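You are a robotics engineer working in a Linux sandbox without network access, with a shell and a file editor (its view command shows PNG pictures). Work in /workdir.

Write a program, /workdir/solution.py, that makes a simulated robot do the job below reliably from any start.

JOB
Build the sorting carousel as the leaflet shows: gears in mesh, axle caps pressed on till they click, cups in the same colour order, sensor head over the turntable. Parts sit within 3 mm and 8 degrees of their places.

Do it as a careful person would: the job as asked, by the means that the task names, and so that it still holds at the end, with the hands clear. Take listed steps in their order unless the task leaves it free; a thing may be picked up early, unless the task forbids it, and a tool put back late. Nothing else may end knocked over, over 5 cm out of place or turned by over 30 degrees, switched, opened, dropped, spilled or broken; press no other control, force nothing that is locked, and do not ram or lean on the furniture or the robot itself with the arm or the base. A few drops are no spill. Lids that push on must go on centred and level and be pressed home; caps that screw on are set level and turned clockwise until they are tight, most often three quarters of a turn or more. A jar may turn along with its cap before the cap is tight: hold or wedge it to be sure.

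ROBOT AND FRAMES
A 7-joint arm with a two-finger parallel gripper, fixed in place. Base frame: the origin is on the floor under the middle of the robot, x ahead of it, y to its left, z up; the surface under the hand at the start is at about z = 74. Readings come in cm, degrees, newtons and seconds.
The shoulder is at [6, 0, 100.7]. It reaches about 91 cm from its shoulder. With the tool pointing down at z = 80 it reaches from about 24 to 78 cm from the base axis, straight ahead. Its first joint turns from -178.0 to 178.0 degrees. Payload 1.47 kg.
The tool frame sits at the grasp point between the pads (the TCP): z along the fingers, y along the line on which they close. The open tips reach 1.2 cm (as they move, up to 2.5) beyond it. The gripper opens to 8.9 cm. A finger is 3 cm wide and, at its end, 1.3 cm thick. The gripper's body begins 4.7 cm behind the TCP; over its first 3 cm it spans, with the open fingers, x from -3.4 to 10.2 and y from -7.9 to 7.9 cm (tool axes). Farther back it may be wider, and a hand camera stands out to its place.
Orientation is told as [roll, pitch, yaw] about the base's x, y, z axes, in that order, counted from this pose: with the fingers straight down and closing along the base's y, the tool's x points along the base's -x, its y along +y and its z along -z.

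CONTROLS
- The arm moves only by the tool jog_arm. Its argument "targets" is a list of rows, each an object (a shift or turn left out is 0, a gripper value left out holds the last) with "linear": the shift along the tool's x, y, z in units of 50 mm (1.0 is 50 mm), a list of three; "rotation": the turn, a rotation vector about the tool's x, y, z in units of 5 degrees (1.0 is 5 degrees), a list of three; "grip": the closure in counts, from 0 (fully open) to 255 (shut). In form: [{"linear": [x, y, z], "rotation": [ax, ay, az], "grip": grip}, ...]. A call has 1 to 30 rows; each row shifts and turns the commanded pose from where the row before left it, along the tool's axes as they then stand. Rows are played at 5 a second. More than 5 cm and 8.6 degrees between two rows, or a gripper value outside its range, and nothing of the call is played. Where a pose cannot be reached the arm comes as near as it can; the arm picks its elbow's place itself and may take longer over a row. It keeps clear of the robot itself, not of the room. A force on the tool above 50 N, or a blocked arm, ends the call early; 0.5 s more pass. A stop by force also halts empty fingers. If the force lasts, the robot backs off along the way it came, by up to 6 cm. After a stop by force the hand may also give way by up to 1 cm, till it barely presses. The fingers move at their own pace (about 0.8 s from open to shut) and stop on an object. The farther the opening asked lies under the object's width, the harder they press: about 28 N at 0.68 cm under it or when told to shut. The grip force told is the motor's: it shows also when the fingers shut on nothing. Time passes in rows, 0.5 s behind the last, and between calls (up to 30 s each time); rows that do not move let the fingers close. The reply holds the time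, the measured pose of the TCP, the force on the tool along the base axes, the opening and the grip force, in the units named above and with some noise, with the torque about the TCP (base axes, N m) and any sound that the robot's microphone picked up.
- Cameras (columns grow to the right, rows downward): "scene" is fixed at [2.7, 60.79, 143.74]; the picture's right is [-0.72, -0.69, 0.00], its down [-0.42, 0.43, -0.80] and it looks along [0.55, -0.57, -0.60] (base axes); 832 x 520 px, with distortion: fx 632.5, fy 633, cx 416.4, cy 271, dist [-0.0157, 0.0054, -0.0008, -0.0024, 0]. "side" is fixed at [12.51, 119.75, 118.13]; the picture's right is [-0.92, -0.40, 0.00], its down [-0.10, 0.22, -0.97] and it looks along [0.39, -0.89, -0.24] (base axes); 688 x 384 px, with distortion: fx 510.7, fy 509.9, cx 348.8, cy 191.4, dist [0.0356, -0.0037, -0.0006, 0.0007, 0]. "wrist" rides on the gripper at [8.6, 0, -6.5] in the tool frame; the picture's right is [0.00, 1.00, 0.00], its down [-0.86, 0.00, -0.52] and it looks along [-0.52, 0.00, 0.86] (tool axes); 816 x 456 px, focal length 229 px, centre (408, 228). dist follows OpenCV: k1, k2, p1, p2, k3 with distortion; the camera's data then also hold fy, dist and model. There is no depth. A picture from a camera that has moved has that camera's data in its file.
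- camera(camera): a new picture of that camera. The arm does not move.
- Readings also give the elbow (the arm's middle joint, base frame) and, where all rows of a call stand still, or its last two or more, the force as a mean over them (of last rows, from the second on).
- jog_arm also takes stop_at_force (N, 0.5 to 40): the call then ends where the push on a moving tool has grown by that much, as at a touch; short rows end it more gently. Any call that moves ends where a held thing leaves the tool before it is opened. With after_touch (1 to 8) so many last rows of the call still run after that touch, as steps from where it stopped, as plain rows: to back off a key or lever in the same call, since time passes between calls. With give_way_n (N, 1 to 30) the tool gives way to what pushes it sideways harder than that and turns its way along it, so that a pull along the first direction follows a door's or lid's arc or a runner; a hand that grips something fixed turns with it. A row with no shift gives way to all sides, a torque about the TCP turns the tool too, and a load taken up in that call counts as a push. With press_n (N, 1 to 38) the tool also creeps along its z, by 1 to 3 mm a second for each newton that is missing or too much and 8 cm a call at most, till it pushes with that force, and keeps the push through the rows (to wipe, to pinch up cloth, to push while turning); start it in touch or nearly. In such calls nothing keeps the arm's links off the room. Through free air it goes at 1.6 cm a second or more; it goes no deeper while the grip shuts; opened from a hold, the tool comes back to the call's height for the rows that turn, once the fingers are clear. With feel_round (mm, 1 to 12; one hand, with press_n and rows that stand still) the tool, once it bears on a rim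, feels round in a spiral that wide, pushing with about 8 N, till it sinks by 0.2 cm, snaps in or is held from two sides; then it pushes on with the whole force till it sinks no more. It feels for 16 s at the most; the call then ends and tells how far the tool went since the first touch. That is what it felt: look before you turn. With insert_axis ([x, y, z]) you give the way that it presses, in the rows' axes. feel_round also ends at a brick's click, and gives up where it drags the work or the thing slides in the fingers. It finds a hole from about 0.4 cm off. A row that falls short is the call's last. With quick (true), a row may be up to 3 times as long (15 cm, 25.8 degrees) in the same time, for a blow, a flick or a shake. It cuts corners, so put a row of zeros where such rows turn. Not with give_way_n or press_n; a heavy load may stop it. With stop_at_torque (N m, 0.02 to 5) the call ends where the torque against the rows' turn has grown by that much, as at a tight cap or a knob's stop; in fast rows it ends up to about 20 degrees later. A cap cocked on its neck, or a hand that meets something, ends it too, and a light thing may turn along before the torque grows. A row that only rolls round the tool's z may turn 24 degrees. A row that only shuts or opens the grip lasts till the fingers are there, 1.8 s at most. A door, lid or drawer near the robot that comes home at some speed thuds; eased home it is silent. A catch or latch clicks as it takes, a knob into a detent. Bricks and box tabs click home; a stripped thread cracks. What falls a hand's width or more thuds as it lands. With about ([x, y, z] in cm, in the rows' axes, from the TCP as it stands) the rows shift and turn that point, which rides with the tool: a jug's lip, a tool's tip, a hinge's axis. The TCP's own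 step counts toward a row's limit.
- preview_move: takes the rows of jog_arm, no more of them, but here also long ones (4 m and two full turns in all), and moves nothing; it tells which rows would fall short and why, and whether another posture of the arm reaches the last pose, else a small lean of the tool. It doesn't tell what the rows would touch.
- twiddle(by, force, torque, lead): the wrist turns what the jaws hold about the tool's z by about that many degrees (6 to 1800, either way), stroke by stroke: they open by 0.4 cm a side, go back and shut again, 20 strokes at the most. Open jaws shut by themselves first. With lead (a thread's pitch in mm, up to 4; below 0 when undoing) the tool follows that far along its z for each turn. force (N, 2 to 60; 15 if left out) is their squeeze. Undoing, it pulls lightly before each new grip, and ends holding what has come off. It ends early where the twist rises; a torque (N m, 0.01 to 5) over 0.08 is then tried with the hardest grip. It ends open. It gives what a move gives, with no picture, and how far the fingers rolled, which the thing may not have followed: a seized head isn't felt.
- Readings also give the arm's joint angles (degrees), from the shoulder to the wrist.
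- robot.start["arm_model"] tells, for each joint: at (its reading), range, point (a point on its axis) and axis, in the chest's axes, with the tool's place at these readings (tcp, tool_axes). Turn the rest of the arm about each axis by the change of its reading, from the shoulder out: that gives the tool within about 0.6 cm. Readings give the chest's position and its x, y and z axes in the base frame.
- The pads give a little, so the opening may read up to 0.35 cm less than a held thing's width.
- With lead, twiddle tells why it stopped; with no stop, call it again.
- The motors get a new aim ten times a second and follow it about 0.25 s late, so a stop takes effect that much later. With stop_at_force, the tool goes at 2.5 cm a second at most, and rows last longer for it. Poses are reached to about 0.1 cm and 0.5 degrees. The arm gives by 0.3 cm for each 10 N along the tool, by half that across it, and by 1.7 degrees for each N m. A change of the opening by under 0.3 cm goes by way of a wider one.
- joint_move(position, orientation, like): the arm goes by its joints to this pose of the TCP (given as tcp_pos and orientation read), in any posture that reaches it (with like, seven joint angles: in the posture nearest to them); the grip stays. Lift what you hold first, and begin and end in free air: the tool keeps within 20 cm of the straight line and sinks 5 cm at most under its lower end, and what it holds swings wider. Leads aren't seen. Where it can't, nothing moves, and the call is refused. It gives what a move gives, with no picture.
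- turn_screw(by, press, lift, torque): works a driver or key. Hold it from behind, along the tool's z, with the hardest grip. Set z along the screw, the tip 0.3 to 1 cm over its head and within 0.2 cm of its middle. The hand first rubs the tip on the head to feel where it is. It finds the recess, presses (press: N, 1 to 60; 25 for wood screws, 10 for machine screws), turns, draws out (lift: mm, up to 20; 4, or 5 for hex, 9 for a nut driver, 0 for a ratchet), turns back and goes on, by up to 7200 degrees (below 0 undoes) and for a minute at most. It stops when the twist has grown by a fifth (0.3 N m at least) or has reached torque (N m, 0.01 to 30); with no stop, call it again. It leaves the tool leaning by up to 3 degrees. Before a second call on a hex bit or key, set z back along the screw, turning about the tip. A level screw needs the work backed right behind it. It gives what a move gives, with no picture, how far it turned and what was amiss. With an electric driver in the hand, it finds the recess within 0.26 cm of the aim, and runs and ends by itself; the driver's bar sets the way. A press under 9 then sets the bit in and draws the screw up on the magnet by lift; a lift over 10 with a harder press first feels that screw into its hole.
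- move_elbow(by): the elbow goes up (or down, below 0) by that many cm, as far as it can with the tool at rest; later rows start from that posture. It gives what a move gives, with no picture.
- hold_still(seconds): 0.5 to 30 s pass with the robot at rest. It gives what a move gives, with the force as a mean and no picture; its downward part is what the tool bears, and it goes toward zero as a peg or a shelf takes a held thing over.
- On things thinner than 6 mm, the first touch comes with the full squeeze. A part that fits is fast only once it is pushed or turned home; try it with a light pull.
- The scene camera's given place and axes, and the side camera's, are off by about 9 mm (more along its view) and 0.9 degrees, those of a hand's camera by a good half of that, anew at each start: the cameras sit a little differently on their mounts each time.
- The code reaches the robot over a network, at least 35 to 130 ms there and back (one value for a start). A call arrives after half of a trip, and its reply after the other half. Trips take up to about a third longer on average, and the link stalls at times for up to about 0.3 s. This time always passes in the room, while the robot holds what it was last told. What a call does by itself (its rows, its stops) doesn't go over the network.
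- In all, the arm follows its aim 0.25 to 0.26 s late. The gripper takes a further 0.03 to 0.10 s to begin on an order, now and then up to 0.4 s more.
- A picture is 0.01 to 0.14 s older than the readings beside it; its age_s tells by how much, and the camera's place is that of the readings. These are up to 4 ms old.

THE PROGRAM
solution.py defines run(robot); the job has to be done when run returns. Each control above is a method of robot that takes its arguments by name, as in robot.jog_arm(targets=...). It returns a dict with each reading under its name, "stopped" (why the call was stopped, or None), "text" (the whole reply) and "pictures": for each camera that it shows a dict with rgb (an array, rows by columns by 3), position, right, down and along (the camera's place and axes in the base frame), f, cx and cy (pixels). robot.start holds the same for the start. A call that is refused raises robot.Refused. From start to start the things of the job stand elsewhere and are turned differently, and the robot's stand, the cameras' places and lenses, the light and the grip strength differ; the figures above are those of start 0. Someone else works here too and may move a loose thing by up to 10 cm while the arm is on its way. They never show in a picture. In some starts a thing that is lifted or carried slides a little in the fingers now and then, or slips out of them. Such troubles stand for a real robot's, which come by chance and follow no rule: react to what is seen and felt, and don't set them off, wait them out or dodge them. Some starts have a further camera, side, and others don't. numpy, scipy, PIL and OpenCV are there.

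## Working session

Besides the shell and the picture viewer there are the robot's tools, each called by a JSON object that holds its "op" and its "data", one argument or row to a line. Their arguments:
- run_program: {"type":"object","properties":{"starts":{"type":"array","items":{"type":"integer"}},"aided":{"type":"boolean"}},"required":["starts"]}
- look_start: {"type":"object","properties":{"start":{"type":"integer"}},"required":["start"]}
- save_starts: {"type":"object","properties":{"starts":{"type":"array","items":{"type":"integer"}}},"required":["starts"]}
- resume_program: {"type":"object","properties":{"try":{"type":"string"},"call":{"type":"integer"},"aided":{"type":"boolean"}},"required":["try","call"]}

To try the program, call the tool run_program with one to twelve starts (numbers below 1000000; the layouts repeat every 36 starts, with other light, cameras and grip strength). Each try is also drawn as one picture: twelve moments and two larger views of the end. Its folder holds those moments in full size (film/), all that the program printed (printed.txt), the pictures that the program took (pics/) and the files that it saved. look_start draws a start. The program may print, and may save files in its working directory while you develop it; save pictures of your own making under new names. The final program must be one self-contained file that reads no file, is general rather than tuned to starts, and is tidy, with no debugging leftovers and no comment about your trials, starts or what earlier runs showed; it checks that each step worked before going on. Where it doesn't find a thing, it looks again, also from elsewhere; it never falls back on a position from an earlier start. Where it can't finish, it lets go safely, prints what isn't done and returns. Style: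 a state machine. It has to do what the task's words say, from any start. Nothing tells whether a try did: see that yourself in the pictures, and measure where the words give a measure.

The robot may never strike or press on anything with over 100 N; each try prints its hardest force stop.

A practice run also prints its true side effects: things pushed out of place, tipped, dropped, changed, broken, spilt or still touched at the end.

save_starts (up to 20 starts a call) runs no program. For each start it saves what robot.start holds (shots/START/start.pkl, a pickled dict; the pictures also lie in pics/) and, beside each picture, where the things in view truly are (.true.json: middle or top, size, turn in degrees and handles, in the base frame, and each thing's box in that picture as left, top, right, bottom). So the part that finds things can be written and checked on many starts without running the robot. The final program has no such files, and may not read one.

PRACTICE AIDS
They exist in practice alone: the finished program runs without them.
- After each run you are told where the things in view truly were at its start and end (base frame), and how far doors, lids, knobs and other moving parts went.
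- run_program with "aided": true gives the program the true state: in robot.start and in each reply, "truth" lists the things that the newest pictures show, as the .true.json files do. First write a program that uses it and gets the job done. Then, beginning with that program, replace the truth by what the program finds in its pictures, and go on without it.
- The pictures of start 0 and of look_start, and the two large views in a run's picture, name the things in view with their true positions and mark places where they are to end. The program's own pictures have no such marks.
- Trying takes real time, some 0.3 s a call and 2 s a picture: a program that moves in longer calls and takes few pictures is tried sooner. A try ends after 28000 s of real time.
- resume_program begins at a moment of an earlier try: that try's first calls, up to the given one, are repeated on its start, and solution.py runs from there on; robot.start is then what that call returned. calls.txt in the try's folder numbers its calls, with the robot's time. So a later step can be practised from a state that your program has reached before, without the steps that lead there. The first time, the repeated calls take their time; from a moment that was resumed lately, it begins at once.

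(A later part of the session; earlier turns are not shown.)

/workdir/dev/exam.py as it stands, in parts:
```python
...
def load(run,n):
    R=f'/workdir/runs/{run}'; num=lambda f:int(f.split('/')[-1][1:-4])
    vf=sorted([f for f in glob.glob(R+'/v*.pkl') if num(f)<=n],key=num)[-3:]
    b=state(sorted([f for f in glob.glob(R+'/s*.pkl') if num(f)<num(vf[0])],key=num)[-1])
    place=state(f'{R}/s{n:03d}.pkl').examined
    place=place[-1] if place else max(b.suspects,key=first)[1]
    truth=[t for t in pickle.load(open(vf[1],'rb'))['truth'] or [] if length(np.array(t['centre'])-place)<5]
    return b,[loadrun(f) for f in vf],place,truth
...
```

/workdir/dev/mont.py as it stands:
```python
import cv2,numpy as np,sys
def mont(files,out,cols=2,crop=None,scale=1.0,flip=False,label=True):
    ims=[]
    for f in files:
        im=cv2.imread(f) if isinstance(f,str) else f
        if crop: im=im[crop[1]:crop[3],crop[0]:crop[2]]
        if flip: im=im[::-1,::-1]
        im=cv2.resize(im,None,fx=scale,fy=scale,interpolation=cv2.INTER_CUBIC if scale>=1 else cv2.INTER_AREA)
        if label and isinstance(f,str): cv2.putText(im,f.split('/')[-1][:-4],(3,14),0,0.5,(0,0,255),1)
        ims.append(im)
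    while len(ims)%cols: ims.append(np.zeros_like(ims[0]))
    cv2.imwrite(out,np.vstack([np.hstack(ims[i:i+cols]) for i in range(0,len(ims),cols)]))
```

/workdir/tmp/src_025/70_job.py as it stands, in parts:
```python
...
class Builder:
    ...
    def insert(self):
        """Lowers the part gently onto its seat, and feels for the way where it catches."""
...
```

```bash
cd /workdir && cat > dev/last.py <<'E'
import sys,glob,cv2,numpy as np
sys.path.insert(0,'dev')
from mont import mont
ims=[]
for r in sys.argv[1:]:
    f=sorted(glob.glob(f'runs/{r}/pics/*wrist.png'))[-1]
    im=cv2.imread(f)[30:260,200:580]
    im=np.clip(255*(im/255.)**0.7,0,255).astype(np.uint8)
    im=cv2.resize(im,None,fx=2,fy=2,interpolation=cv2.INTER_CUBIC)
    cv2.putText(im,r,(5,18),0,0.6,(0,0,255),2)
    ims.append(im)
mont(ims,'tmp/a.png',cols=2)
E
python dev/last.py 026_start24 026_start25 026_start26 026_start27
cat > dev/judge.py <<'E'
"""stdin: 'truly, at the end' lines. Prints errors of each part against its place, from the mast and the large gear."""
import sys,re,numpy as np
def wrap(a,p): return (a+p/2)%p-p/2
AX={'large gear':(-3.53,0),'medium gear':(2.67,-2.03),'small gear':(6.02,1.0),'pinion':(9.34,-0.78)}
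T={'large gear':32,'medium gear':20,'small gear':16,'pinion':14}
for line in sys.stdin:
    if not line.strip(): continue
    tag,_,line=line.partition('|')
    P=[(n.strip(),np.array(eval(p)),float(t)) for n,p,t in re.findall(r'([a-z ]+) middle (\[[^\]]+\]), turned (-?[\d.]+)',line)]
    D={n:(p,t) for n,p,t in P}
    yaw=np.degrees(np.arctan2(*(D['pinion'][0]-D['square mast'][0])[1::-1]))+2.08
    yaw=round(yaw/5)*5
    c,s=np.cos(np.radians(yaw)),np.sin(np.radians(yaw)); R=np.array([[c,-s],[s,c]])
    o=np.mean([D[n][0][:2]-R@AX[n] for n in AX],0)
    loc=lambda p:np.r_[R.T@(p[:2]-o),p[2]]
    err={}
    for n,z in zip(AX,(78.3,76.9,76.9,78.3)):
        err[n]=np.linalg.norm(loc(D[n][0])-[*AX[n],z])
        err['bush '+n]=min(np.linalg.norm(loc(p)-[*AX[n],75.7]) for m,p,t in P if m=='brass bush')
    err['turntable']=np.linalg.norm(loc(D['turntable'][0])-[*AX['large gear'],80.8])
    for k,n in enumerate(('red','green','blue','yellow')):
        a=np.radians(45+90*k); err[n]=np.linalg.norm(loc(D[n+' sorting cup'][0])-[-3.53+4.3*np.cos(a),4.3*np.sin(a),81])
    err['mast']=np.linalg.norm(loc(D['square mast'][0])-[-12.0,0,80.1]); err['head']=np.linalg.norm(loc(D['sensor head'][0])-[-9.75,0,84.5])
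    err['crank']=np.linalg.norm(loc(D['crank handle'][0])-[9.34,-2.2,81.1])
    ang={'turntable':wrap(D['turntable'][1]-yaw,90),'crank':wrap(D['crank handle'][1]-yaw+90,360),'head':wrap(D['sensor head'][1]-yaw,360),'mast':wrap(D['square mast'][1]-yaw,90)}
    mesh=[]
    for a,b in zip(list(AX),list(AX)[1:]):
        ln=np.degrees(np.arctan2(*(np.subtract(AX[b],AX[a]))[::-1]))+yaw
        mesh.append(round(float(wrap((ln-D[a][1])*T[a]/360+(ln+180-D[b][1])*T[b]/360-0.5,1)),2))
    w=max(err,key=err.get)
    print(tag,'yaw',yaw,'worst',w,round(err[w],2),{k:round(v) for k,v in ang.items()},'mesh phase',mesh)
E
cat > tmp/ends.txt <<'E'
24|large gear middle [71.0, 8.2, 78.3], turned -2.0 degrees; medium gear middle [69.0, 2.0, 76.9], turned 54.0 degrees; small gear middle [72.0, -1.4, 76.9], turned 131.0 degrees; pinion middle [70.2, -4.7, 78.3], turned -4.0 degrees; brass bush middle [70.3, -4.7, 75.7], turned 39.0 degrees; brass bush middle [71.0, 8.2, 75.7], turned 137.0 degrees; brass bush middle [72.0, -1.4, 75.7], turned 39.0 degrees; brass bush middle [69.0, 2.0, 75.7], turned -4.0 degrees; turntable middle [71.0, 8.2, 80.8], turned 89.0 degrees; red sorting cup middle [74.1, 5.1, 81.0], turned -29.0 degrees; green sorting cup middle [74.2, 11.2, 81.0], turned -133.0 degrees; blue sorting cup middle [68.0, 11.2, 81.0], turned -10.0 degrees; yellow sorting cup middle [68.0, 5.2, 81.0], turned -148.0 degrees; crank handle middle [68.8, -4.7, 81.1], turned 176.0 degrees; square mast middle [71.0, 16.6, 80.1], turned 0.0 degrees; sensor head middle [71.0, 14.3, 84.5], turned -90.0 degrees
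25|large gear middle [37.3, 41.9, 78.3], turned -45.0 degrees; medium gear middle [40.3, 36.1, 76.9], turned -101.0 degrees; small gear middle [44.8, 35.8, 76.9], turned 153.0 degrees; pinion middle [45.9, 32.2, 78.3], turned 41.0 degrees; brass bush middle [44.8, 35.8, 75.7], turned 134.0 degrees; brass bush middle [37.4, 41.9, 75.7], turned 32.0 degrees; brass bush middle [40.3, 36.1, 75.7], turned 63.0 degrees; brass bush middle [45.9, 32.2, 75.7], turned 31.0 degrees; turntable middle [37.4, 41.9, 80.8], turned -47.0 degrees; red sorting cup middle [41.7, 41.8, 81.0], turned 5.0 degrees; green sorting cup middle [37.5, 46.2, 81.0], turned 172.0 degrees; blue sorting cup middle [33.1, 42.0, 81.0], turned 51.0 degrees; yellow sorting cup middle [37.2, 37.6, 81.0], turned -103.0 degrees; crank handle middle [44.8, 31.3, 81.1], turned -139.0 degrees; square mast middle [31.3, 47.9, 80.1], turned -135.0 degrees; sensor head middle [32.9, 46.3, 84.5], turned -45.0 degrees
26|large gear middle [66.0, 8.2, 78.3], turned -88.0 degrees; medium gear middle [64.0, 2.0, 76.9], turned -4.0 degrees; small gear middle [67.0, -1.4, 76.9], turned 44.0 degrees; pinion middle [65.3, -4.7, 78.3], turned 94.0 degrees; brass bush middle [65.3, -4.7, 75.7], turned -160.0 degrees; brass bush middle [67.0, -1.4, 75.7], turned -116.0 degrees; brass bush middle [64.0, 2.0, 75.7], turned -15.0 degrees; brass bush middle [66.0, 8.2, 75.7], turned -154.0 degrees; turntable middle [66.0, 8.2, 80.8], turned 92.0 degrees; red sorting cup middle [69.1, 5.2, 81.0], turned -79.0 degrees; green sorting cup middle [68.9, 11.3, 81.0], turned -26.0 degrees; blue sorting cup middle [62.9, 11.1, 81.0], turned 78.0 degrees; yellow sorting cup middle [63.1, 5.1, 81.0], turned -142.0 degrees; crank handle middle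 [63.8, -4.9, 81.1], turned -176.0 degrees; square mast middle [66.0, 16.6, 80.1], turned 180.0 degrees; sensor head middle [66.0, 14.3, 84.5], turned -90.0 degrees
27|large gear middle [61.0, 13.2, 78.3], turned 0.0 degrees; medium gear middle [59.0, 7.0, 76.9], turned 178.0 degrees; small gear middle [62.0, 3.6, 76.9], turned 153.0 degrees; pinion middle [60.2, 0.3, 78.3], turned -5.0 degrees; brass bush middle [62.0, 3.6, 75.7], turned -18.0 degrees; brass bush middle [59.0, 7.0, 75.7], turned 161.0 degrees; brass bush middle [61.0, 13.2, 75.7], turned -110.0 degrees; brass bush middle [60.2, 0.3, 75.7], turned 163.0 degrees; turntable middle [61.0, 13.2, 80.8], turned -179.0 degrees; red sorting cup middle [64.1, 10.2, 81.0], turned -151.0 degrees; green sorting cup middle [64.0, 16.4, 81.0], turned 48.0 degrees; blue sorting cup middle [58.0, 16.1, 81.0], turned 110.0 degrees; yellow sorting cup middle [58.0, 10.2, 81.0], turned 144.0 degrees; crank handle middle [58.8, 0.4, 81.1], turned 175.0 degrees; square mast middle [61.0, 21.7, 80.1], turned 180.0 degrees; sensor head middle [61.0, 19.4, 84.5], turned -90.0 degrees
E
python dev/judge.py < tmp/ends.txt
```

```text
24 yaw -90 worst green 0.16 {'turntable': -1, 'crank': -4, 'head': 0, 'mast': 0} mesh phase [0.06, -0.11, -0.02]
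25 yaw -45 worst green 0.17 {'turntable': -2, 'crank': -4, 'head': 0, 'mast': 0} mesh phase [-0.01, 0.02, 0.01]
26 yaw -90 worst crank 0.21 {'turntable': 2, 'crank': 4, 'head': 0, 'mast': 0} mesh phase [-0.07, -0.02, 0.04]
27 yaw -90 worst green 0.18 {'turntable': 1, 'crank': -5, 'head': 0, 'mast': 0} mesh phase [-0.01, 0.02, 0.04]
```

View /workdir/tmp/a.png

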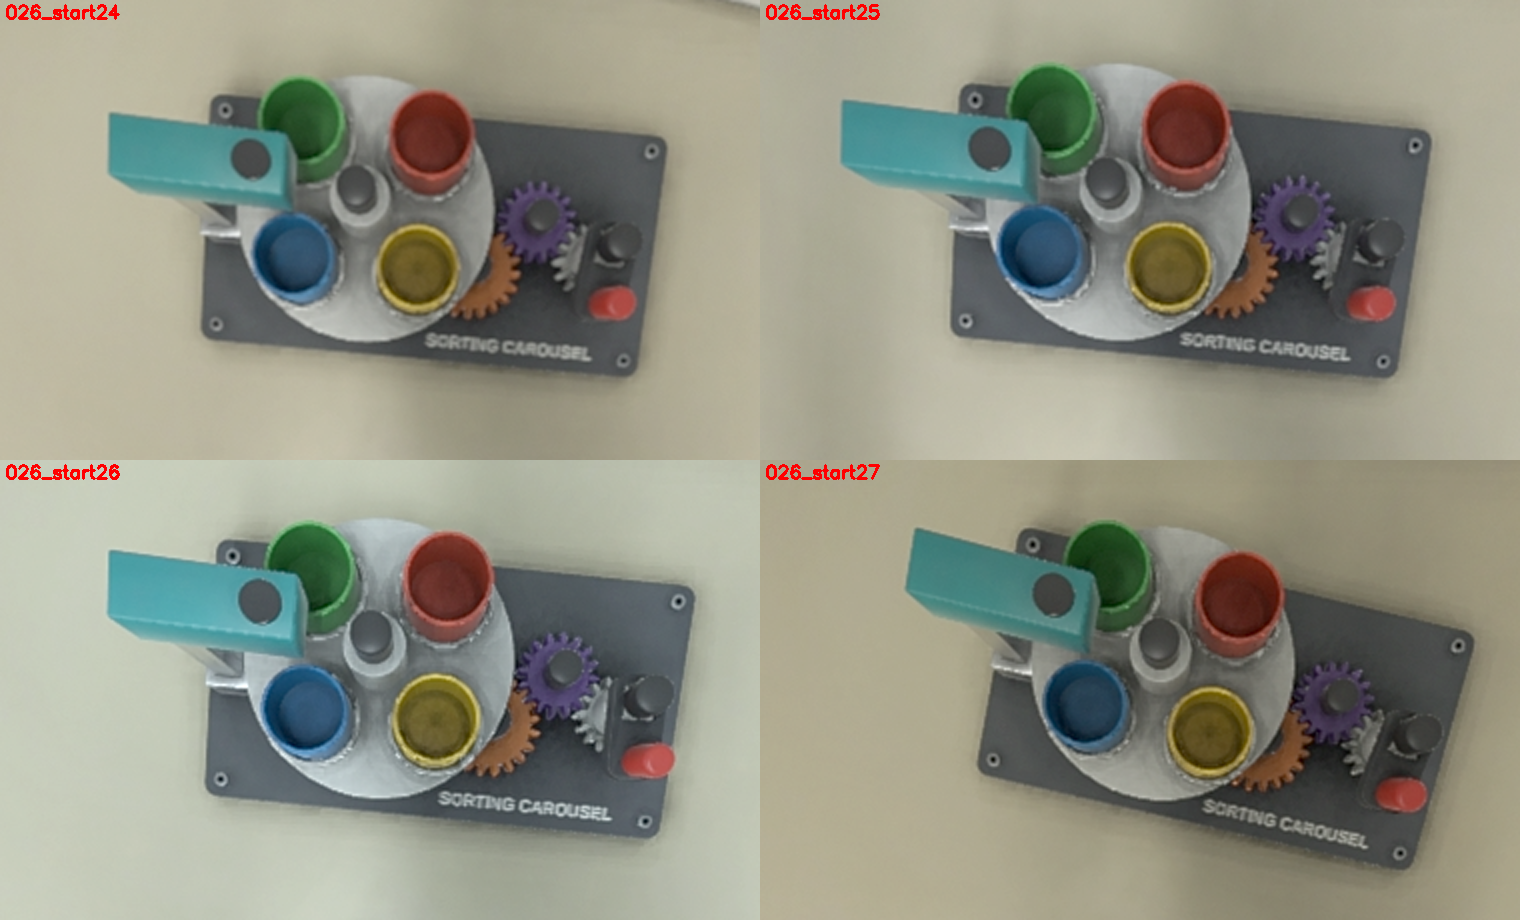

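```bash
cd /workdir && cat dev/base.py | head -40; sed -n 1,60p dev/harness.py; ls runs/021_start15 | tail -12; python - <<'E'
import json,glob
d=json.load(open(sorted(glob.glob('shots/0/pics/*wrist*.true.json'))[0]))
print(json.dumps(d)[:900])
E
```

```text
import numpy as np, cv2, time, pickle, os
from scipy.spatial.transform import Rotation as Rot
R0=np.diag([-1.,1,-1])
def rot_of(o): return Rot.from_euler('xyz',o,degrees=True).as_matrix()@R0
def pose_of(r): return np.array(r['tcp_pos'],float),rot_of(r['orientation'])
class Arm:
    def __init__(s,robot):
        s.r=robot; s.last=robot.start; s.grip=0; s.log=[]
    def rows(s,p0,Ra,p1,Rb,step=4.5,astep=8):
        rv=Rot.from_matrix(Ra.T@Rb).as_rotvec()
        n=max(1,int(np.ceil(max(np.linalg.norm(p1-p0)/step,np.degrees(np.linalg.norm(rv))/astep))))
        out=[]
        for i in range(n):
            Rc=Ra@Rot.from_rotvec(rv*i/n).as_matrix()
            out.append({'linear':(Rc.T@(p1-p0)/n/5).tolist(),'rotation':(np.degrees(rv)/n/5).tolist(),'grip':s.grip})
        return out
    def jog(s,rows,**k):
        t=time.time()
        for i in range(0,len(rows),30):
            s.last=s.r.jog_arm(targets=rows[i:i+30],**k)
        print('jog',len(rows),k,'t',s.last['time_s'],s.last['tcp_pos'],s.last['orientation'],s.last['contact_force'],s.last['opening'],s.last['stopped'],list(s.last.get('pictures',{})),round(time.time()-t,2))
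        return s.last
    def go(s,p,o=(0,0,0),step=4.5,**k):
        p0,Ra=pose_of(s.last)
        return s.jog(s.rows(p0,Ra,np.array(p,float),rot_of(o),step),**k)
    def snap(s,name,cam='wrist'):
        t=time.time()
        r=s.r.camera(camera=cam)
        pic=dict(r['pictures'][cam]); 
        d={k:v for k,v in r.items() if k!='pictures'}; d['pic']=pic
        pickle.dump(d,open(name+'.pkl','wb'))
        cv2.imwrite(name+'.png',pic['rgb'][:,:,::-1])
        print('snap',name,round(time.time()-t,2))
        return r


# ================= development harness =================
import glob as _glob, json as _json, os as _os, pickle as _pickle, time as _time, traceback as _tb
np.set_printoptions(suppress=True, linewidth=200, precision=2)
_cfg = _json.load(open('/workdir/tmp/cfg.json'))
_logf = open('log.txt', 'w') if '/runs/' in _os.getcwd() else None


def _log(*a):
    print(*a, file=_logf, flush=True)


class _Spy:
    def __init__(self, robot, n=0):
        self.r, self.start, self.Refused, self.n, self.last = robot, robot.start, robot.Refused, n, robot.start
        self.b = None

    def __getattr__(self, name):
        def call(**k):
            t = _time.time()
            r = getattr(self.r, name)(**k)
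            self.n += 1
            if name == 'camera':
                pic = r['pictures'][k['camera']]
                a = self.b.arm
                v = a.view_of(pic)
                _pickle.dump(dict(pic=pic, tool=(v.tool.R, v.tool.t), opening=a.opening, mount=(a.mount.R, a.mount.t), truth=r.get('truth')), open(f'v{self.n:03d}.pkl', 'wb'))
                _log(f'    #{self.n} camera off', v.tool.t - a.pose.t, f'{_time.time() - t:.1f}s')
            else:
                self.last = r
                extra = [l for l in r['text'].split('\n') if l.split(':')[0] not in ('time_s', 'tcp_pos', 'orientation', 'contact_force', 'wrist_torque', 'opening', 'finger_force', 'joint angles', 'elbow', 'chest position', 'chest axes', "joints allow a turn about the tool's z of")]
                opts = {a: b for a, b in k.items() if a not in ('targets', 'insert_axis', 'like', 'position')}
                _log(f'    #{self.n} {name[:4]}', len(k.get('targets', ())), opts or '', 't', r['time_s'], r['tcp_pos'], 'err', np.array(r['tcp_pos']) - self.b.arm.aim.t, 'F', r['contact_force'], 'o', r['opening'], 'j37', r['joint angles'][2], r['joint angles'][6], f'{_time.time() - t:.1f}s', ' | '.join(extra))
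            return r
        return call


def _dump(b, state, spy):
    robot, b.arm.robot = b.arm.robot, None
    step, b.step = b.step, b.step and b.step.name

    class P(_pickle.Pickler):
        def persistent_id(self, o):
            if isinstance(o, Kind):
                return ('kind', o.name)
            if isinstance(o, (Pose, Part, Grasp, World, Arm, Fit)):
                return ('obj', type(o).__name__, id(o), o.__dict__)
    with open(f's{spy.n:03d}.pkl', 'wb') as f:
        P(f).dump((b.__dict__, state, spy.n))
    b.arm.robot, b.step = robot, step


def _load(path, robot):
    objs = {}

    class U(_pickle.Unpickler):
        def persistent_load(self, p):
            if p[0] == 'kind':
                return KINDS[p[1]]
v289.pkl
v295.pkl
v297.pkl
v299.pkl
v304.pkl
v310.pkl
v313.pkl
v325.pkl
v327.pkl
v333.pkl
v339.pkl
v341.pkl
{"time_s": 0.0, "things": [{"name": "large gear", "centre": [63.1, -28.8, 75.9], "size": [8.5, 8.5, 3.8], "yaw": -1.0, "tilt": 0, "foot_top_z": [74.0, 77.8], "box": [230, 210, 280, 251]}, {"name": "medium gear", "centre": [73.4, -34.4, 74.5], "size": [5.5, 5.5, 1.0], "yaw": -95.0, "tilt": 0, "foot_top_z": [74.0, 75.0], "box": [231, 261, 261, 283]}, {"name": "small gear", "centre": [46.6, -9.2, 74.5], "size": [4.5, 4.5, 1.0], "yaw": -72.0, "tilt": 0, "foot_top_z": [74.0, 75.0], "box": [333, 121, 364, 154]}, {"name": "pinion", "centre": [65.9, -38.2, 75.9], "size": [4.0, 3.9, 3.8], "yaw": -69.0, "tilt": 0, "foot_top_z": [74.0, 77.8], "box": [193, 233, 225, 258]}, {"name": "brass bush", "centre": [54.5, -29.3, 74.7], "size": [1.8, 1.7, 1.4], "yaw": 117.0, "tilt": 0, "foot_top_z": [74.0, 75.4], "box": [226, 182, 243, 195]}, {"name": "brass bush", "centre": [79.8, 10.4, 74.7], "size": [1.8, 1
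```

View /workdir/start0/pics/000_scene.png

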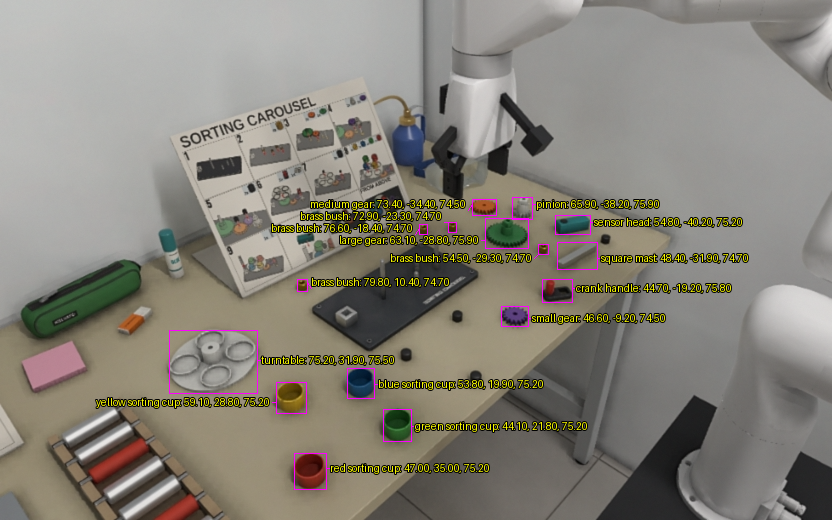

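```bash
cd /workdir && python - <<'E'
import pickle,glob
for r in sorted(glob.glob('runs/0*_start*')):
    fs=sorted(glob.glob(r+'/v*.pkl'))
    if not fs: continue
    t=pickle.load(open(fs[-1],'rb')).get('truth')
    if not t: continue
    t=t['things'] if isinstance(t,dict) else t
    s=[(x['name'][:6],x['centre'],x['tilt']) for x in t if x['name'].split()[0] in('crank','square','sensor','turntable','large') and x['centre'][2]>77]
    if any(n=='crank ' for n,_,_ in s): print(r,s)
E
```

```text
runs/013_start2 [('large ', [61.0, -1.8, 78.3], 0), ('turnta', [61.0, -1.9, 80.8], 0), ('crank ', [58.7, -14.6, 81.1], 9)]
runs/014_start3 [('large ', [61.0, -6.8, 78.3], 0), ('turnta', [61.0, -6.8, 80.8], 0), ('crank ', [58.8, -19.7, 81.1], 5), ('square', [61.0, 1.7, 80.1], 179), ('sensor', [61.0, -0.6, 84.5], 3)]
runs/014_start5 [('large ', [51.5, 34.8, 78.3], 0), ('turnta', [51.5, 34.8, 80.8], 0), ('crank ', [59.2, 24.0, 81.1], 5), ('square', [45.4, 40.8, 80.1], 179), ('sensor', [47.1, 39.2, 84.5], 3)]
runs/014_start6 [('large ', [61.0, 13.2, 78.3], 0), ('turnta', [61.0, 13.2, 80.8], 0), ('crank ', [58.8, 0.4, 81.1], 5), ('square', [61.0, 21.5, 90.1], 177)]
runs/015_start1 [('large ', [66.0, -6.8, 78.3], 0), ('turnta', [66.0, -6.8, 80.8], 0), ('crank ', [64.2, -20.7, 81.1], 5), ('square', [66.0, 1.7, 80.1], 179), ('sensor', [66.0, -0.5, 84.5], 3)]
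runs/015_start6 [('large ', [61.0, 13.2, 78.3], 0), ('turnta', [61.0, 13.2, 80.8], 0), ('crank ', [58.8, 0.4, 81.1], 5), ('square', [61.0, 21.6, 80.1], 178), ('sensor', [61.0, 19.3, 84.5], 4)]
runs/015_start7 [('large ', [66.0, -1.8, 78.3], 0), ('turnta', [66.0, -1.8, 80.8], 0), ('crank ', [63.8, -14.6, 81.1], 5), ('square', [66.0, 6.6, 80.1], 178), ('sensor', [66.0, 4.3, 84.5], 4)]
runs/020_start13 [('large ', [61.0, 3.2, 78.3], 0), ('crank ', [58.7, -9.5, 81.1], 12)]
runs/023_start23 [('large ', [61.0, -6.9, 78.3], 0), ('turnta', [61.0, -6.9, 80.8], 0), ('crank ', [58.6, -19.6, 81.1], 12)]
runs/023_start9 [('large ', [61.0, -1.8, 78.3], 0), ('turnta', [61.0, -1.8, 80.8], 0), ('crank ', [58.7, -15.0, 81.1], 10), ('square', [61.0, 6.6, 80.1], 2), ('sensor', [61.0, 4.3, 84.5], 4)]
```

```bash
cd /workdir && dev/sum.sh 023_start9 | cut -c1-330; python - <<'E'
import pickle,glob
r='runs/023_start9'
last=None
for f in sorted(glob.glob(r+'/v*.pkl')):
    t=pickle.load(open(f,'rb')).get('truth')
    t=t['things'] if isinstance(t,dict) else t
    s=[(x['name'][:6],x['centre'],x['tilt'],x['yaw']) for x in t if x['name'].split()[0] in('crank','pinion')]
    if s!=last and len(s)==2: print(f[-8:],s); last=s
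E
python dev/last.py 023_start9
```

```text
== 023_start9
calibrate [None] ->11 cpu 2.6 match 0.96 [ 1.48 0.07 -0.08 0.05 -0.06 0.42 -0.07 0.56 0.73] plate [60.98 -5.43 74. ] -90.08
bush large: <survey23> A0.85/c3.18/l17 C#30 c1.95 0.80/0.85 g1.00 K#36 [0.78 0.74 0.7]
bush medium: A0.92/c0.94/l0 A0.91/c0.94/l0 C#48 c0.72 0.82/0.84 g0.27 K#56 [0.89 0.52 0.54]
bush small: A0.27/c2.33/l0 !!the part is not clear to see!! A0.90/c0.94/l0 C#84 c0.88 0.85/0.91 g0.11 K#94 [0.8 0.46 0.45]
bush pinion: A0.89/c0.94/l0 C#102 c1.08 0.80/0.80 g0.30 K#108 [0.67 0.45 0.34]
large: A0.85/c0.13/l0 C#117 c0.00 0.77/0.77 g-0.01 K#124 [0.9 0.89 0.26]
medium: I0.81 A0.96/c0.70/l0 C#134 c0.00 0.94/0.93 g0.04 K#143 [0.98 0.38 0.27]
small: I0.94 A0.96/c2.66/l0 C#156 c1.53 0.95/0.95 g-0.02 K#163 [0.96 0.28 0.23]
pinion: I0.87,0.91 A0.84/c0.36/l0 C#173 c0.13 0.90/0.91 g-0.02 K#181 [0.85 0.86 0.41]
cap medium: A0.99/c1.46/l0 C#189 c1.50 0.97/1.00 g0.08 s-0.02 K#200 [0.93 0.93 0.44]
cap small: A1.00/c1.46/l0 C#208 c1.92 0.98/1.00 g0.11 s-0.01 K#221 [0.6 0.21 0.28]
turntable: I0.84 A0.86/c0.70/l10 C#229 c0.00 / !!dropped!! E#240 0.85/a17/z-0.05 R1.11/l-7>10/a0 <put_down252> E#260 0.87/a0/z0.00 I0.81 A0.82/c0.14/l0 C#273 c0.00 0.71/0.71 g0.02 K#282 [0.86 0.83 0.17]
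crank: I0.74 A0.89/c0.73/l0 C#291 c0.63 / !!dropped!! E#302 0.85/a0/z0.00 I0.85 A0.83/c0.73/l0 C#312 c0.40 0.83/0.83 g-0.02 K#319 [0.63 0.69 0.35]
cap large: A0.96/c1.26/l10 C#327 c0.51 / !!dropped!! E#338 1.00/a0/z0.00 A1.00/c1.25/l10 C#345 c0.71 0.97/0.98 g0.10 s0.00 K#355 [0.99 0.99 0.25]
cap pinion: A1.00/c0.86/l0 C#361 c0.97 / !!dropped!! E#372 0.96/a179/z-0.02 R8.91/l-12>58/a110 <put_down383> E#391 0.65/a106/z-0.05 R5.22/l58>-18/a30 <put_down403> E#411 0.97/a179/z-0.01 R8.85/l-13>58/a110 <put_down422> E#430 0.93/a91/z0.08 R4.09/l-7>58/a26 <put_down442> E#450 0.99/a0/z0.00 A0.95/c0.86/l0 C#458 c0.37 0.97/0.97 g
red cup: I0.88 A0.88/c0.91/l0 C#476 c0.41 0.88/0.90 g0.31 K#485 [0.96 0.94 0.29]
green cup: I0.82 A0.82/c0.91/l0 C#495 c0.37 0.79/0.75 g0.05 K#502 [0.9 0.91 0.31]
blue cup: I0.73 A0.87/c0.91/l0 C#512 c0.55 0.91/0.92 g-0.03 K#518 [0.83 0.8 0.26]
yellow cup: I0.67 A0.89/c0.94/l0 C#527 c0.82 / !!dropped!! E#540 0.94/a179/zcup] R7.30/l-35>58/a86 <put_down553> E#561 0.87/a89/zcup] R3.34/l-5>58/a26 #568 pop <put_down572> E#580 0.98/a0/zcup] I0.68 A0.97/c0.91/l0 C#593 c0.44 0.73/0.76 g-0.04 K#600 [0.86 0.86 0.28]
mast: A0.76/c0.31/l35 C#608 c0.00 / !!dropped!! E#619 0.03/a0/z-0.22 E#627 0.00/a90/z-3.95 E#640 0.99/a0/z0.00 A0.65/c0.45/l35 C#648 c0.00 / g0.02 K#656 [0.97 0.96 0.9]
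sensor head: A0.91/c0.12/l0 C#663 c0.00 / !!dropped!! E#674 0.87/a90/z-0.03 R2.61/l-18>58/a14 <put_down685> E#693 0.87/a0/z0.00 A0.92/c0.12/l0 C#700 c0.00 0.78/0.83 g0.03 K#707 [0.97 0.99 0.55]
blue cup: <finish709> K#716 [0.37 0.43 0.44 0.22 0.22 0.21 0.22 0.2 0.18 0.16 0.1 0.07]
blue cup: !!the part is not to be seen on its seat!! E#726 0.87/a90/z5.83 R5.88/l18>-26/a46 <put_down737> E#745 0.82/a0/z0.00 I0.64 A0.95/c3.46/l0 C#755 c2.37 0.86/0.85 FEEL FEEL FEEL g0.73 !!the part does not go home!! <put_down770> E#778 0.80/a0/z0.00 I0.65 A0.89/c3.46/l0 C#787 c2.07 0.82/0.84 FEEL FEEL FEEL g0.62 !!the part d
 <finish830>
v003.pkl [('pinion', [45.6, -25.2, 75.9], 0, -82.0), ('crank ', [53.8, -27.3, 75.8], 0, -71.0)]
v173.pkl [('pinion', [60.1, -14.7, 86.6], 1, 176.0), ('crank ', [53.8, -27.3, 75.8], 0, -71.0)]
v181.pkl [('pinion', [60.2, -14.7, 78.3], 0, 175.0), ('crank ', [53.8, -27.3, 75.8], 0, -71.0)]
v234.pkl [('pinion', [60.2, -14.7, 78.3], 0, -154.0), ('crank ', [53.8, -27.3, 75.8], 0, -71.0)]
v282.pkl [('pinion', [60.3, -14.7, 78.3], 0, -168.0), ('crank ', [53.8, -27.3, 75.8], 0, -71.0)]
v296.pkl [('pinion', [60.2, -14.7, 78.3], 0, -172.0), ('crank ', [44.5, -16.3, 75.8], 0, 101.0)]
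v312.pkl [('pinion', [60.2, -14.7, 78.3], 0, -172.0), ('crank ', [58.9, -14.7, 86.6], 0, -172.0)]
v319.pkl [('pinion', [60.3, -14.7, 78.3], 0, -172.0), ('crank ', [58.7, -15.0, 81.1], 11, -172.0)]
v467.pkl [('pinion', [60.3, -14.7, 78.3], 0, -172.0), ('crank ', [58.8, -14.9, 81.1], 5, -172.0)]
v574.pkl [('pinion', [60.3, -14.7, 78.3], 0, -170.0), ('crank ', [58.7, -15.0, 81.1], 11, -170.0)]
v600.pkl [('pinion', [60.3, -14.7, 78.3], 0, -170.0), ('crank ', [58.7, -15.0, 81.1], 10, -170.0)]
v772.pkl [('pinion', [60.2, -14.7, 78.3], 0, -168.0), ('crank ', [58.7, -15.0, 81.1], 10, -168.0)]
v804.pkl [('pinion', [60.2, -14.7, 78.3], 0, -162.0), ('crank ', [58.8, -15.2, 81.1], 10, -162.0)]
v828.pkl [('pinion', [60.2, -14.7, 78.3], 0, -172.0), ('crank ', [58.7, -15.0, 81.1], 10, -172.0)]
```

View /workdir/tmp/a.png

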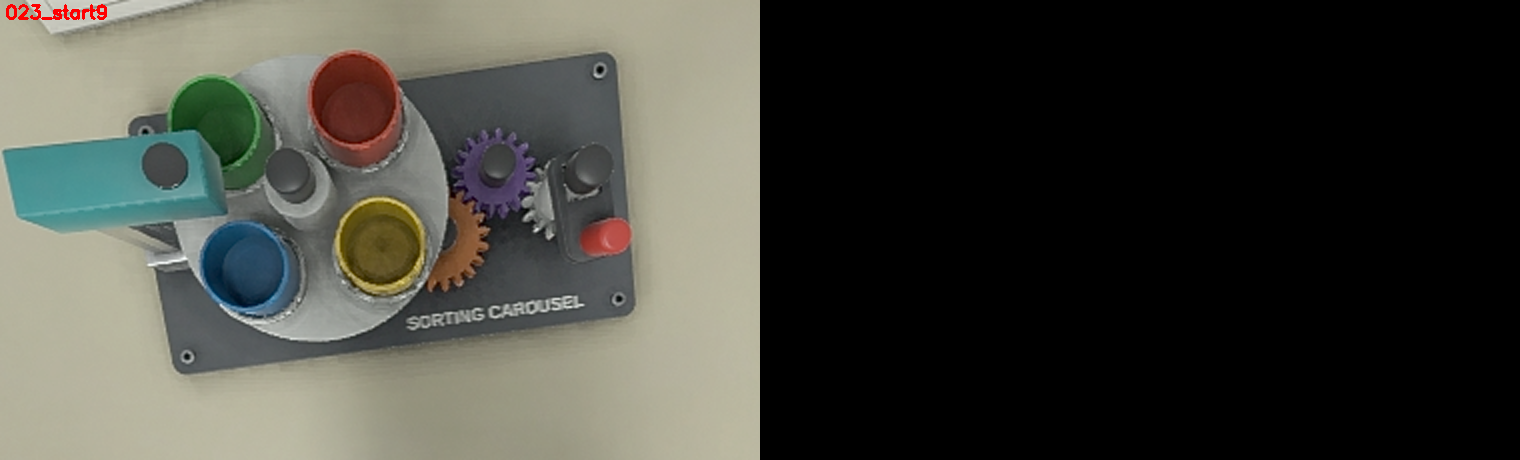

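```bash
cd /workdir && grep -n -B22 -A8 "#568" runs/023_start9/log.txt | cut -c1-260; grep -h -o "heard.*" runs/*/log.txt | sed 's/[0-9.]\+/N/g' | sort | uniq -c | sort -rn | head -20; grep -l pop runs/*/log.txt
```

```text
834-    #553 jog_ 1  t 1626.5 [61.86, -31.46, 87.67] err [-0.04 -0.01 -0.09] F [0.7, 0.2, 0.3] o 8.88 j37 -50.0 -122.3 0.4s mean force: [-0.03, -0.34, 0.11]
835-put_down [yellow cup] ->553 cpu 3.3 
836-search [yellow cup] ->553 cpu 0.3 
837-    #554 jog_ 15  t 1630.6 [56.86, -31.96, 87.87] err [-0.02 -0.01  0.09] F [-0.2, -0.4, 0.2] o 8.88 j37 -65.5 -64.4 1.2s 
838-    #555 camera off [ 0.03 -0.03 -0.  ] 1.0s
839-scan [yellow cup] ->555 cpu 6.0 0.85[ 64.2 -31.6  76. ]
840-scan [yellow cup] ->555 cpu 0.0 0.85[ 64.2 -31.6  76. ]
841-    #556 jog_ 16  t 1640.6 [64.17, -31.62, 87.71] err [ 0.01 -0.01 -0.07] F [-0.3, -0.3, 0.6] o 8.88 j37 -45.3 -144.1 3.8s 
842-    #557 camera off [ 0.   -0.01  0.03] 1.1s
843-    #558 jog_ 21  t 1645.8 [64.19, -31.55, 87.82] err [0.03 0.06 0.04] F [-0.3, 1.2, 0.3] o 8.88 j37 -60.7 -39.4 1.8s 
844-    #559 camera off [ 0.   -0.02  0.02] 1.1s
845-    #560 jog_ 19  t 1650.6 [64.16, -31.6, 87.81] err [0.   0.01 0.03] F [0.2, -0.8, -0.5] o 8.88 j37 -71.3 67.8 1.6s 
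846-    #561 camera off [ 0.   -0.04 -0.  ] 1.0s
847-examine [yellow cup] ->561 cpu 23.3 sure 0.87 at [26.19  3.27  1.98] askew 89 low -0.01
848-    #562 jog_ 26  t 1686.0 [64.3, -30.65, 82.24] err [-0.   -0.03 -0.01] F [0.2, 0.3, 0.3] o 5.38 j37 -60.1 -46.5 8.7s 
849-rescue [yellow cup] ->562 cpu 7.1 cost 3.34 lean -5 slant 0.16 twist -29 put 1.8 lean 58 askew 26
850-    #563 jog_ 4  t 1687.4 [64.29, -30.69, 81.11] err [-0.01  0.11 -0.04] F [0.1, 0.6, 0.6] o 5.38 j37 -59.4 -46.6 0.9s 
851-    #564 jog_ 10 {'stop_at_force': 8} t 1690.1 [64.31, -31.44, 77.28] err [-0.01 -0.02  0.03] F [0.0, 0.8, 0.2] o 5.38 j37 -58.1 -47.4 0.9s 
852-    #565 jog_ 1  t 1691.8 [64.33, -31.41, 77.33] err [0.02 0.03 0.07] F [-0.3, 0.0, 0.1] o 3.92 j37 -58.2 -47.4 0.8s mean force: [0.11, -0.08, 0.18]
853-pick [yellow cup] ->565 cpu 0.0 
854-    #566 jog_ 25  t 1700.7 [63.19, -30.41, 87.94] err [-0.14  0.04 -0.  ] F [-0.2, 0.1, -0.7] o 3.92 j37 -63.7 -18.6 5.9s 
855-    #567 jog_ 6  t 1702.5 [63.44, -30.45, 79.77] err [ 0.11 -0.    0.11] F [0.0, 0.6, -1.2] o 3.92 j37 -61.0 -29.0 1.4s 
856:    #568 jog_ 8 {'stop_at_force': 4} t 1704.7 [63.21, -31.16, 77.84] err [-0.12 -0.71  1.23] F [-0.4, 0.0, -0.6] o 3.92 j37 -61.6 -29.1 2.7s the wrist leant on something, up to 37 N | heard: pop | hardest press of base, trunk or arm so far: 37 N
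857-    #569 jog_ 1  t 1705.7 [63.23, -31.17, 77.79] err [ 0.01 -0.01 -0.06] F [0.4, 0.4, 0.5] o 4.74 j37 -61.0 -28.6 2.3s mean force: [-0.08, 0.02, -0.06] | the wrist leant on something, up to 37 N | hardest press of base, trunk or arm so far: 37 N
858-    #570 jog_ 7  t 1707.7 [63.37, -30.66, 86.64] err [ 0.15  0.5  -1.21] F [0.1, 0.3, -0.3] o 4.74 j37 -61.9 -20.9 1.8s the wrist leant on something, up to 34 N | hardest press of base, trunk or arm so far: 37 N
859-    #571 jog_ 3  t 1708.9 [63.25, -31.1, 87.87] err [0.03 0.06 0.02] F [0.5, -0.1, -1.0] o 4.74 j37 -62.5 -20.7 0.5s hardest press of base, trunk or arm so far: 37 N
860-    #572 jog_ 1  t 1710.1 [63.25, -31.12, 87.86] err [ 0.02  0.   -0.01] F [-0.1, 0.8, -0.4] o 8.84 j37 -62.5 -20.7 0.4s mean force: [0.07, -0.25, -0.05] | hardest press of base, trunk or arm so far: 37 N
861-put_down [yellow cup] ->572 cpu 3.3 
862-search [yellow cup] ->572 cpu 0.3 
863-    #573 jog_ 17  t 1714.5 [59.04, -28.76, 87.74] err [ 0.18 -0.03 -0.04] F [-0.4, -0.1, -0.2] o 8.84 j37 -64.5 -26.3 1.4s hardest press of base, trunk or arm so far: 37 N
864-    #574 camera off [ 0.01 -0.03 -0.01] 1.0s
    103 heard: snap
     61 heard: thud
     13 heard: thud | stopped in row N: the held thing left the tool; the commanded pose is now the measured one
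      5 heard: thud | stops so far: N, the hardest at N N
      3 heard: thud, thud
      2 heard: thud | hardest press of base, trunk or arm so far: N N
      1 heard: thud | stops so far: N, the hardest at N N | stopped in row N: the held thing left the tool; the commanded pose is now the measured one
      1 heard: snap | stops so far: N, the hardest at N N
      1 heard: snap | stopped in row N: the force on the tool changed by as much as was asked; the commanded pose now lies on the row's line, as far along as the tool got
      1 heard: snap | stopped in row N: it sank and bears again, or is held from two sides; the commanded pose is now the measured one
      1 heard: pop | hardest press of base, trunk or arm so far: N N
      1 heard: pop
runs/010_start4/log.txt
runs/023_start9/log.txt
```

```bash
cd /workdir && python - <<'E'
import pickle,glob,sys,cv2,numpy as np
sys.path.insert(0,'dev')
from mont import mont
ims=[]
for f in sorted(glob.glob('runs/023_start9/v5[5-7]*.pkl')):
    d=pickle.load(open(f,'rb')); t=d['truth']; t=t['things'] if isinstance(t,dict) else t
    print(f[-8:],[(x['name'][:6],x['centre'],x['tilt'],x['yaw']) for x in t if x['name'].split()[0] in('crank','yellow')])
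    im=np.ascontiguousarray(d['pic']['rgb'][:,:,::-1]); cv2.putText(im,f[-8:],(5,18),0,0.6,(0,0,255),2); ims.append(im)
mont(ims[:6],'tmp/a.png',cols=2)
E
```

```text
v555.pkl [('yellow', [64.2, -31.6, 76.0], 90, 91.0), ('crank ', [58.8, -14.9, 81.1], 5, -172.0)]
v557.pkl [('yellow', [64.2, -31.6, 76.0], 90, 91.0), ('crank ', [58.8, -14.9, 81.1], 5, -172.0)]
v559.pkl [('yellow', [64.2, -31.6, 76.0], 90, 91.0), ('crank ', [58.8, -14.9, 81.1], 5, -172.0)]
v561.pkl [('yellow', [64.2, -31.6, 76.0], 90, 91.0), ('crank ', [58.8, -14.9, 81.1], 5, -172.0)]
v574.pkl [('yellow', [63.4, -31.1, 75.2], 0, -10.0), ('crank ', [58.7, -15.0, 81.1], 11, -170.0)]
v576.pkl [('yellow', [63.4, -31.1, 75.2], 0, -10.0), ('crank ', [58.7, -15.0, 81.1], 11, -170.0)]
v578.pkl [('yellow', [63.4, -31.1, 75.2], 0, -10.0), ('crank ', [58.7, -15.0, 81.1], 11, -170.0)]
```

View /workdir/tmp/a.png

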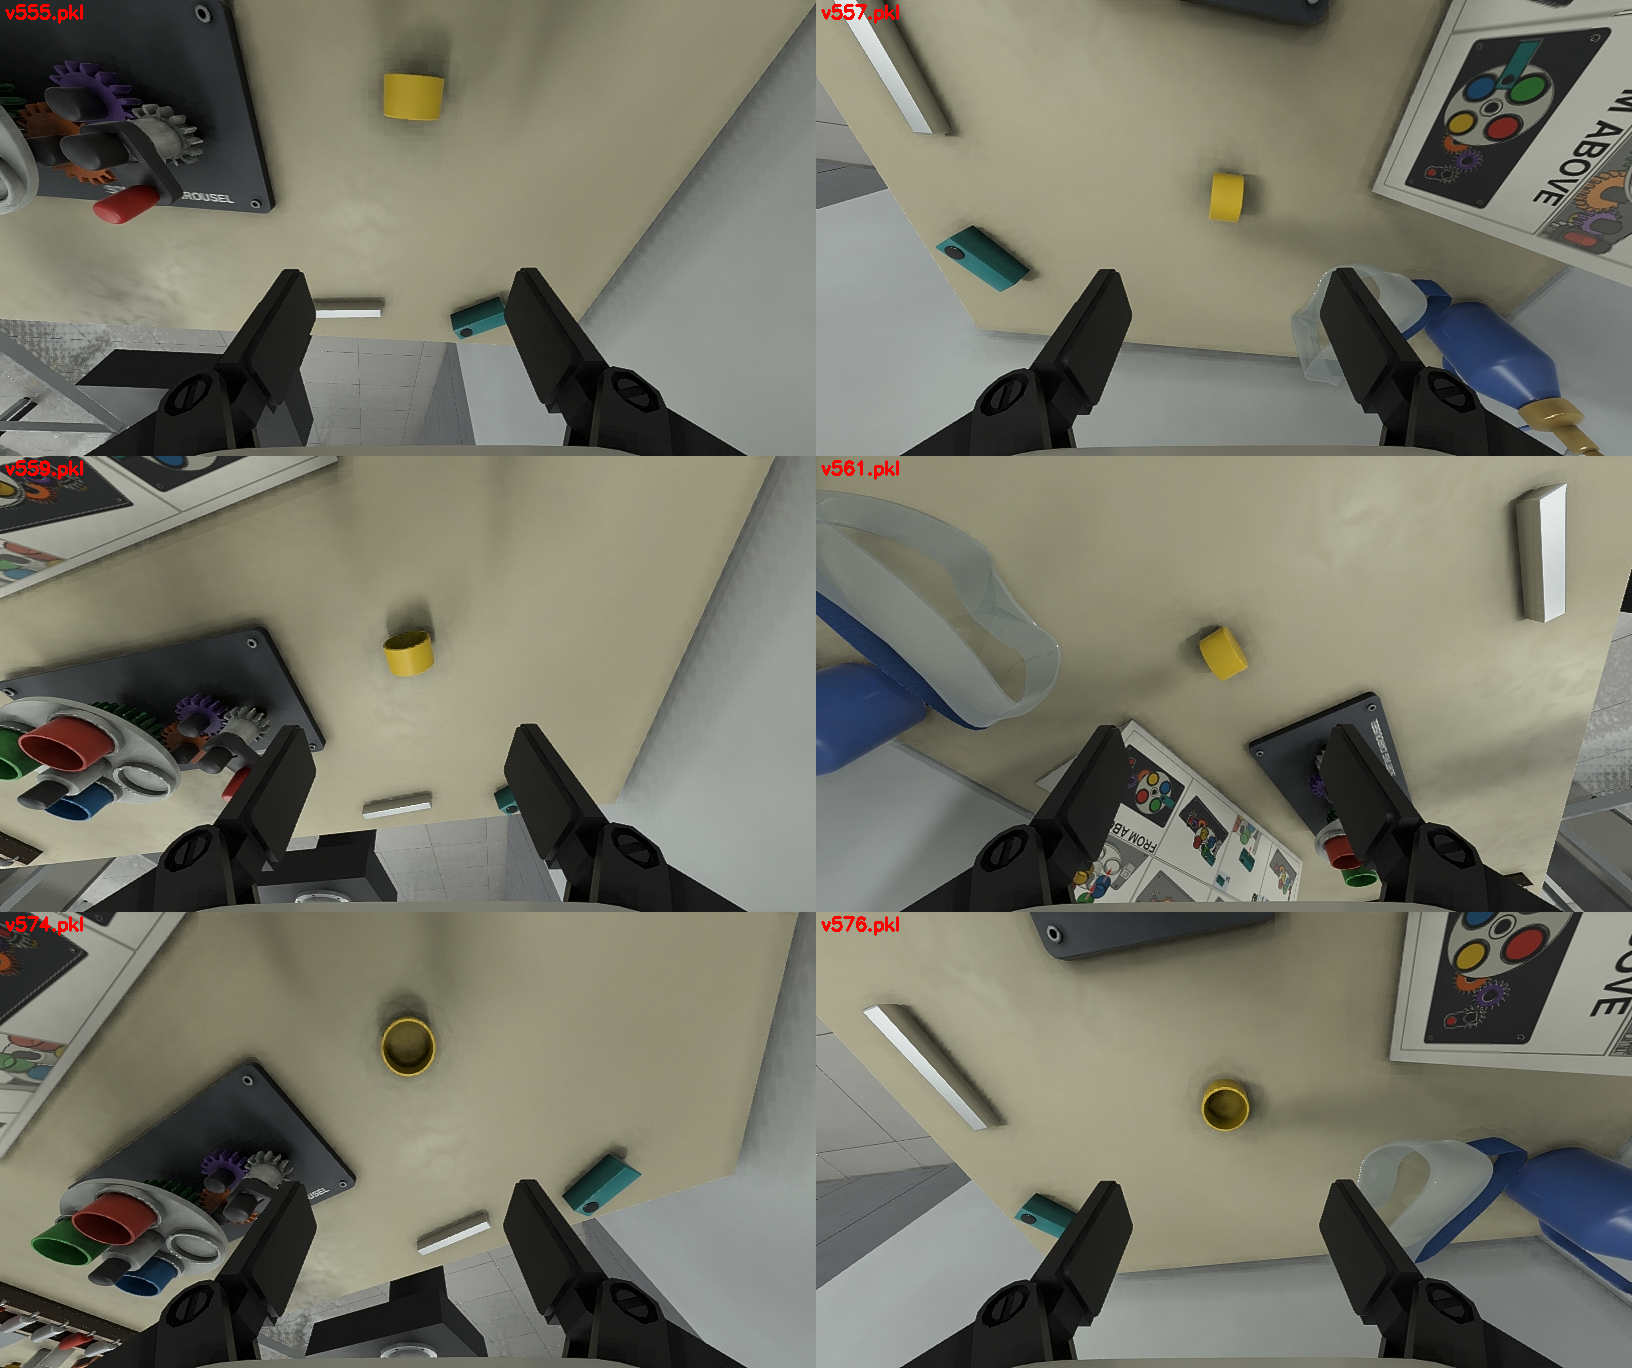

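```bash
cd /workdir && grep -H -E "leant|struck|rammed|bump" runs/*/log.txt | sed -E 's/jog_.* t ([0-9.]+)/ /' | cut -c1-260 | head -30; grep -n -B6 -A3 "pop" runs/010_start4/log.txt | cut -c1-220; python - <<'E'
import pickle
d=pickle.load(open('/workdir/shots/0/start.pkl','rb'))
import json
print(json.dumps(d['arm_model'],default=lambda o:o.tolist())[:1800])
print(d['text'])
E
```

```text
runs/017_start18/log.txt:    #438   [35.24, -57.66, 90.01] err [2.64 4.83 8.15] F [-0.7, 2.5, -0.6] o 2.8 j37 -25.8 -110.0 5.1s the wrist leant on something, up to 19 N | stops so far: 1 | stopped in row 25: the arm was blocked (hand on something outside); the
runs/023_start9/log.txt:    #568   [63.21, -31.16, 77.84] err [-0.12 -0.71  1.23] F [-0.4, 0.0, -0.6] o 3.92 j37 -61.6 -29.1 2.7s the wrist leant on something, up to 37 N | heard: pop | hardest press of base, trunk or arm so far: 37 N
runs/023_start9/log.txt:    #569   [63.23, -31.17, 77.79] err [ 0.01 -0.01 -0.06] F [0.4, 0.4, 0.5] o 4.74 j37 -61.0 -28.6 2.3s mean force: [-0.08, 0.02, -0.06] | the wrist leant on something, up to 37 N | hardest press of base, trunk or arm so far: 37 N
runs/023_start9/log.txt:    #570   [63.37, -30.66, 86.64] err [ 0.15  0.5  -1.21] F [0.1, 0.3, -0.3] o 4.74 j37 -61.9 -20.9 1.8s the wrist leant on something, up to 34 N | hardest press of base, trunk or arm so far: 37 N
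61-    #46 camera off [-0.02 -0.01  0.01] 1.8s
62-carry [cap for the medium gear] ->46 cpu 0.2 cost 0.00 drop 0 twist 77 inhand 0.97 n=61 [-0.01 -0.01  0.    0.02 -0.  ]
63-    #47 jog_ 7  t 102.1 [64.0, 2.02, 81.66] err [0.05 0.04 0.01] F [0.3, 0.0, -0.2] o 1.78 j37 5.4 79.4 1.7s 
64-    #48 jog_ 8 {'stop_at_force': 7} t 104.3 [64.02, 2.02, 80.37] err [0.07 0.04 0.37] F [-1.1, 0.6, 4.9] o 1.78 j37 5.2 79.4 1.6s 
65-    #49 jog_ 10 {'press_n': 30} t 106.9 [64.0, 1.91, 78.79] err [ 0.05 -0.07 -1.21] F [-19.0, -2.6, 29.9] o 1.77 j37 4.8 79.5 2.4s mean force: [-13.36, -1.16, 22.57] | heard: snap
66-insert [cap for the medium gear] ->49 cpu 0.0 gap -1.41
67:    #50 jog_ 1  t 108.9 [64.06, 1.91, 78.89] err [0.06 0.   0.1 ] F [0.2, 0.9, 0.3] o 2.43 j37 4.7 79.5 2.0s mean force: [0.03, -0.39, 0.18] | heard: pop
68-    #51 jog_ 6  t 110.7 [64.01, 1.96, 85.63] err [ 0.03  0.04 -1.48] F [0.1, 0.5, 0.0] o 2.43 j37 4.7 78.9 0.8s 
69-Traceback (most recent call last):
70-  File "solution.py", line 1384, in run
{"at": [87.12, -36.07, -68.19, 112.57, -33.43, 83.8, -152.4], "range": [[-175.0, 175.0], [-116.0, 118.0], [-175.0, 175.0], [-3.0, 181.0], [-175.0, 175.0], [-95.0, 178.0], [-175.0, 175.0]], "point": [[6.0, 0.0, 0.0], [6.0, 0.0, 0.0], [5.13, -17.23, 23.68], [10.08, -15.9, 24.83], [42.86, -3.62, 27.56], [42.86, -3.62, 27.56], [49.6, -0.11, 17.86]], "axis": [[0.0, 0.0, 1.0], [-0.9987, 0.0503, 0.0], [-0.0296, -0.5881, 0.8083], [-0.3334, 0.7682, 0.5466], [0.8815, 0.4596, -0.1082], [-0.4624, 0.8867, -0.0013], [0.0004, -0.0013, -1.0]], "slides": [false, false, false, false, false, false, false], "tcp": [49.61, -0.13, 2.88], "tool_axes": [[-1.0, 0.0011, -0.0004], [0.0011, 1.0, -0.0013], [0.0004, -0.0013, -1.0]]}
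time_s: 0.0
tcp_pos: [49.61, -0.15, 103.57]
orientation: [-0.1, 0.0, -0.1]
contact_force: [0.6, -0.2, 0.6]
wrist_torque: [-0.02, -0.02, 0.01]
opening: 8.85
finger_force: 0.1
joint angles: [87.1, -36.1, -68.2, 112.6, -33.4, 83.8, -152.4]
elbow: [10.06, -15.9, 125.48]
chest position: [0.0, -0.02, 100.71]
chest axes: [[1.0, -0.0004, 0.0], [0.0004, 1.0, 0.0], [0.0, 0.0, 1.0]]
```

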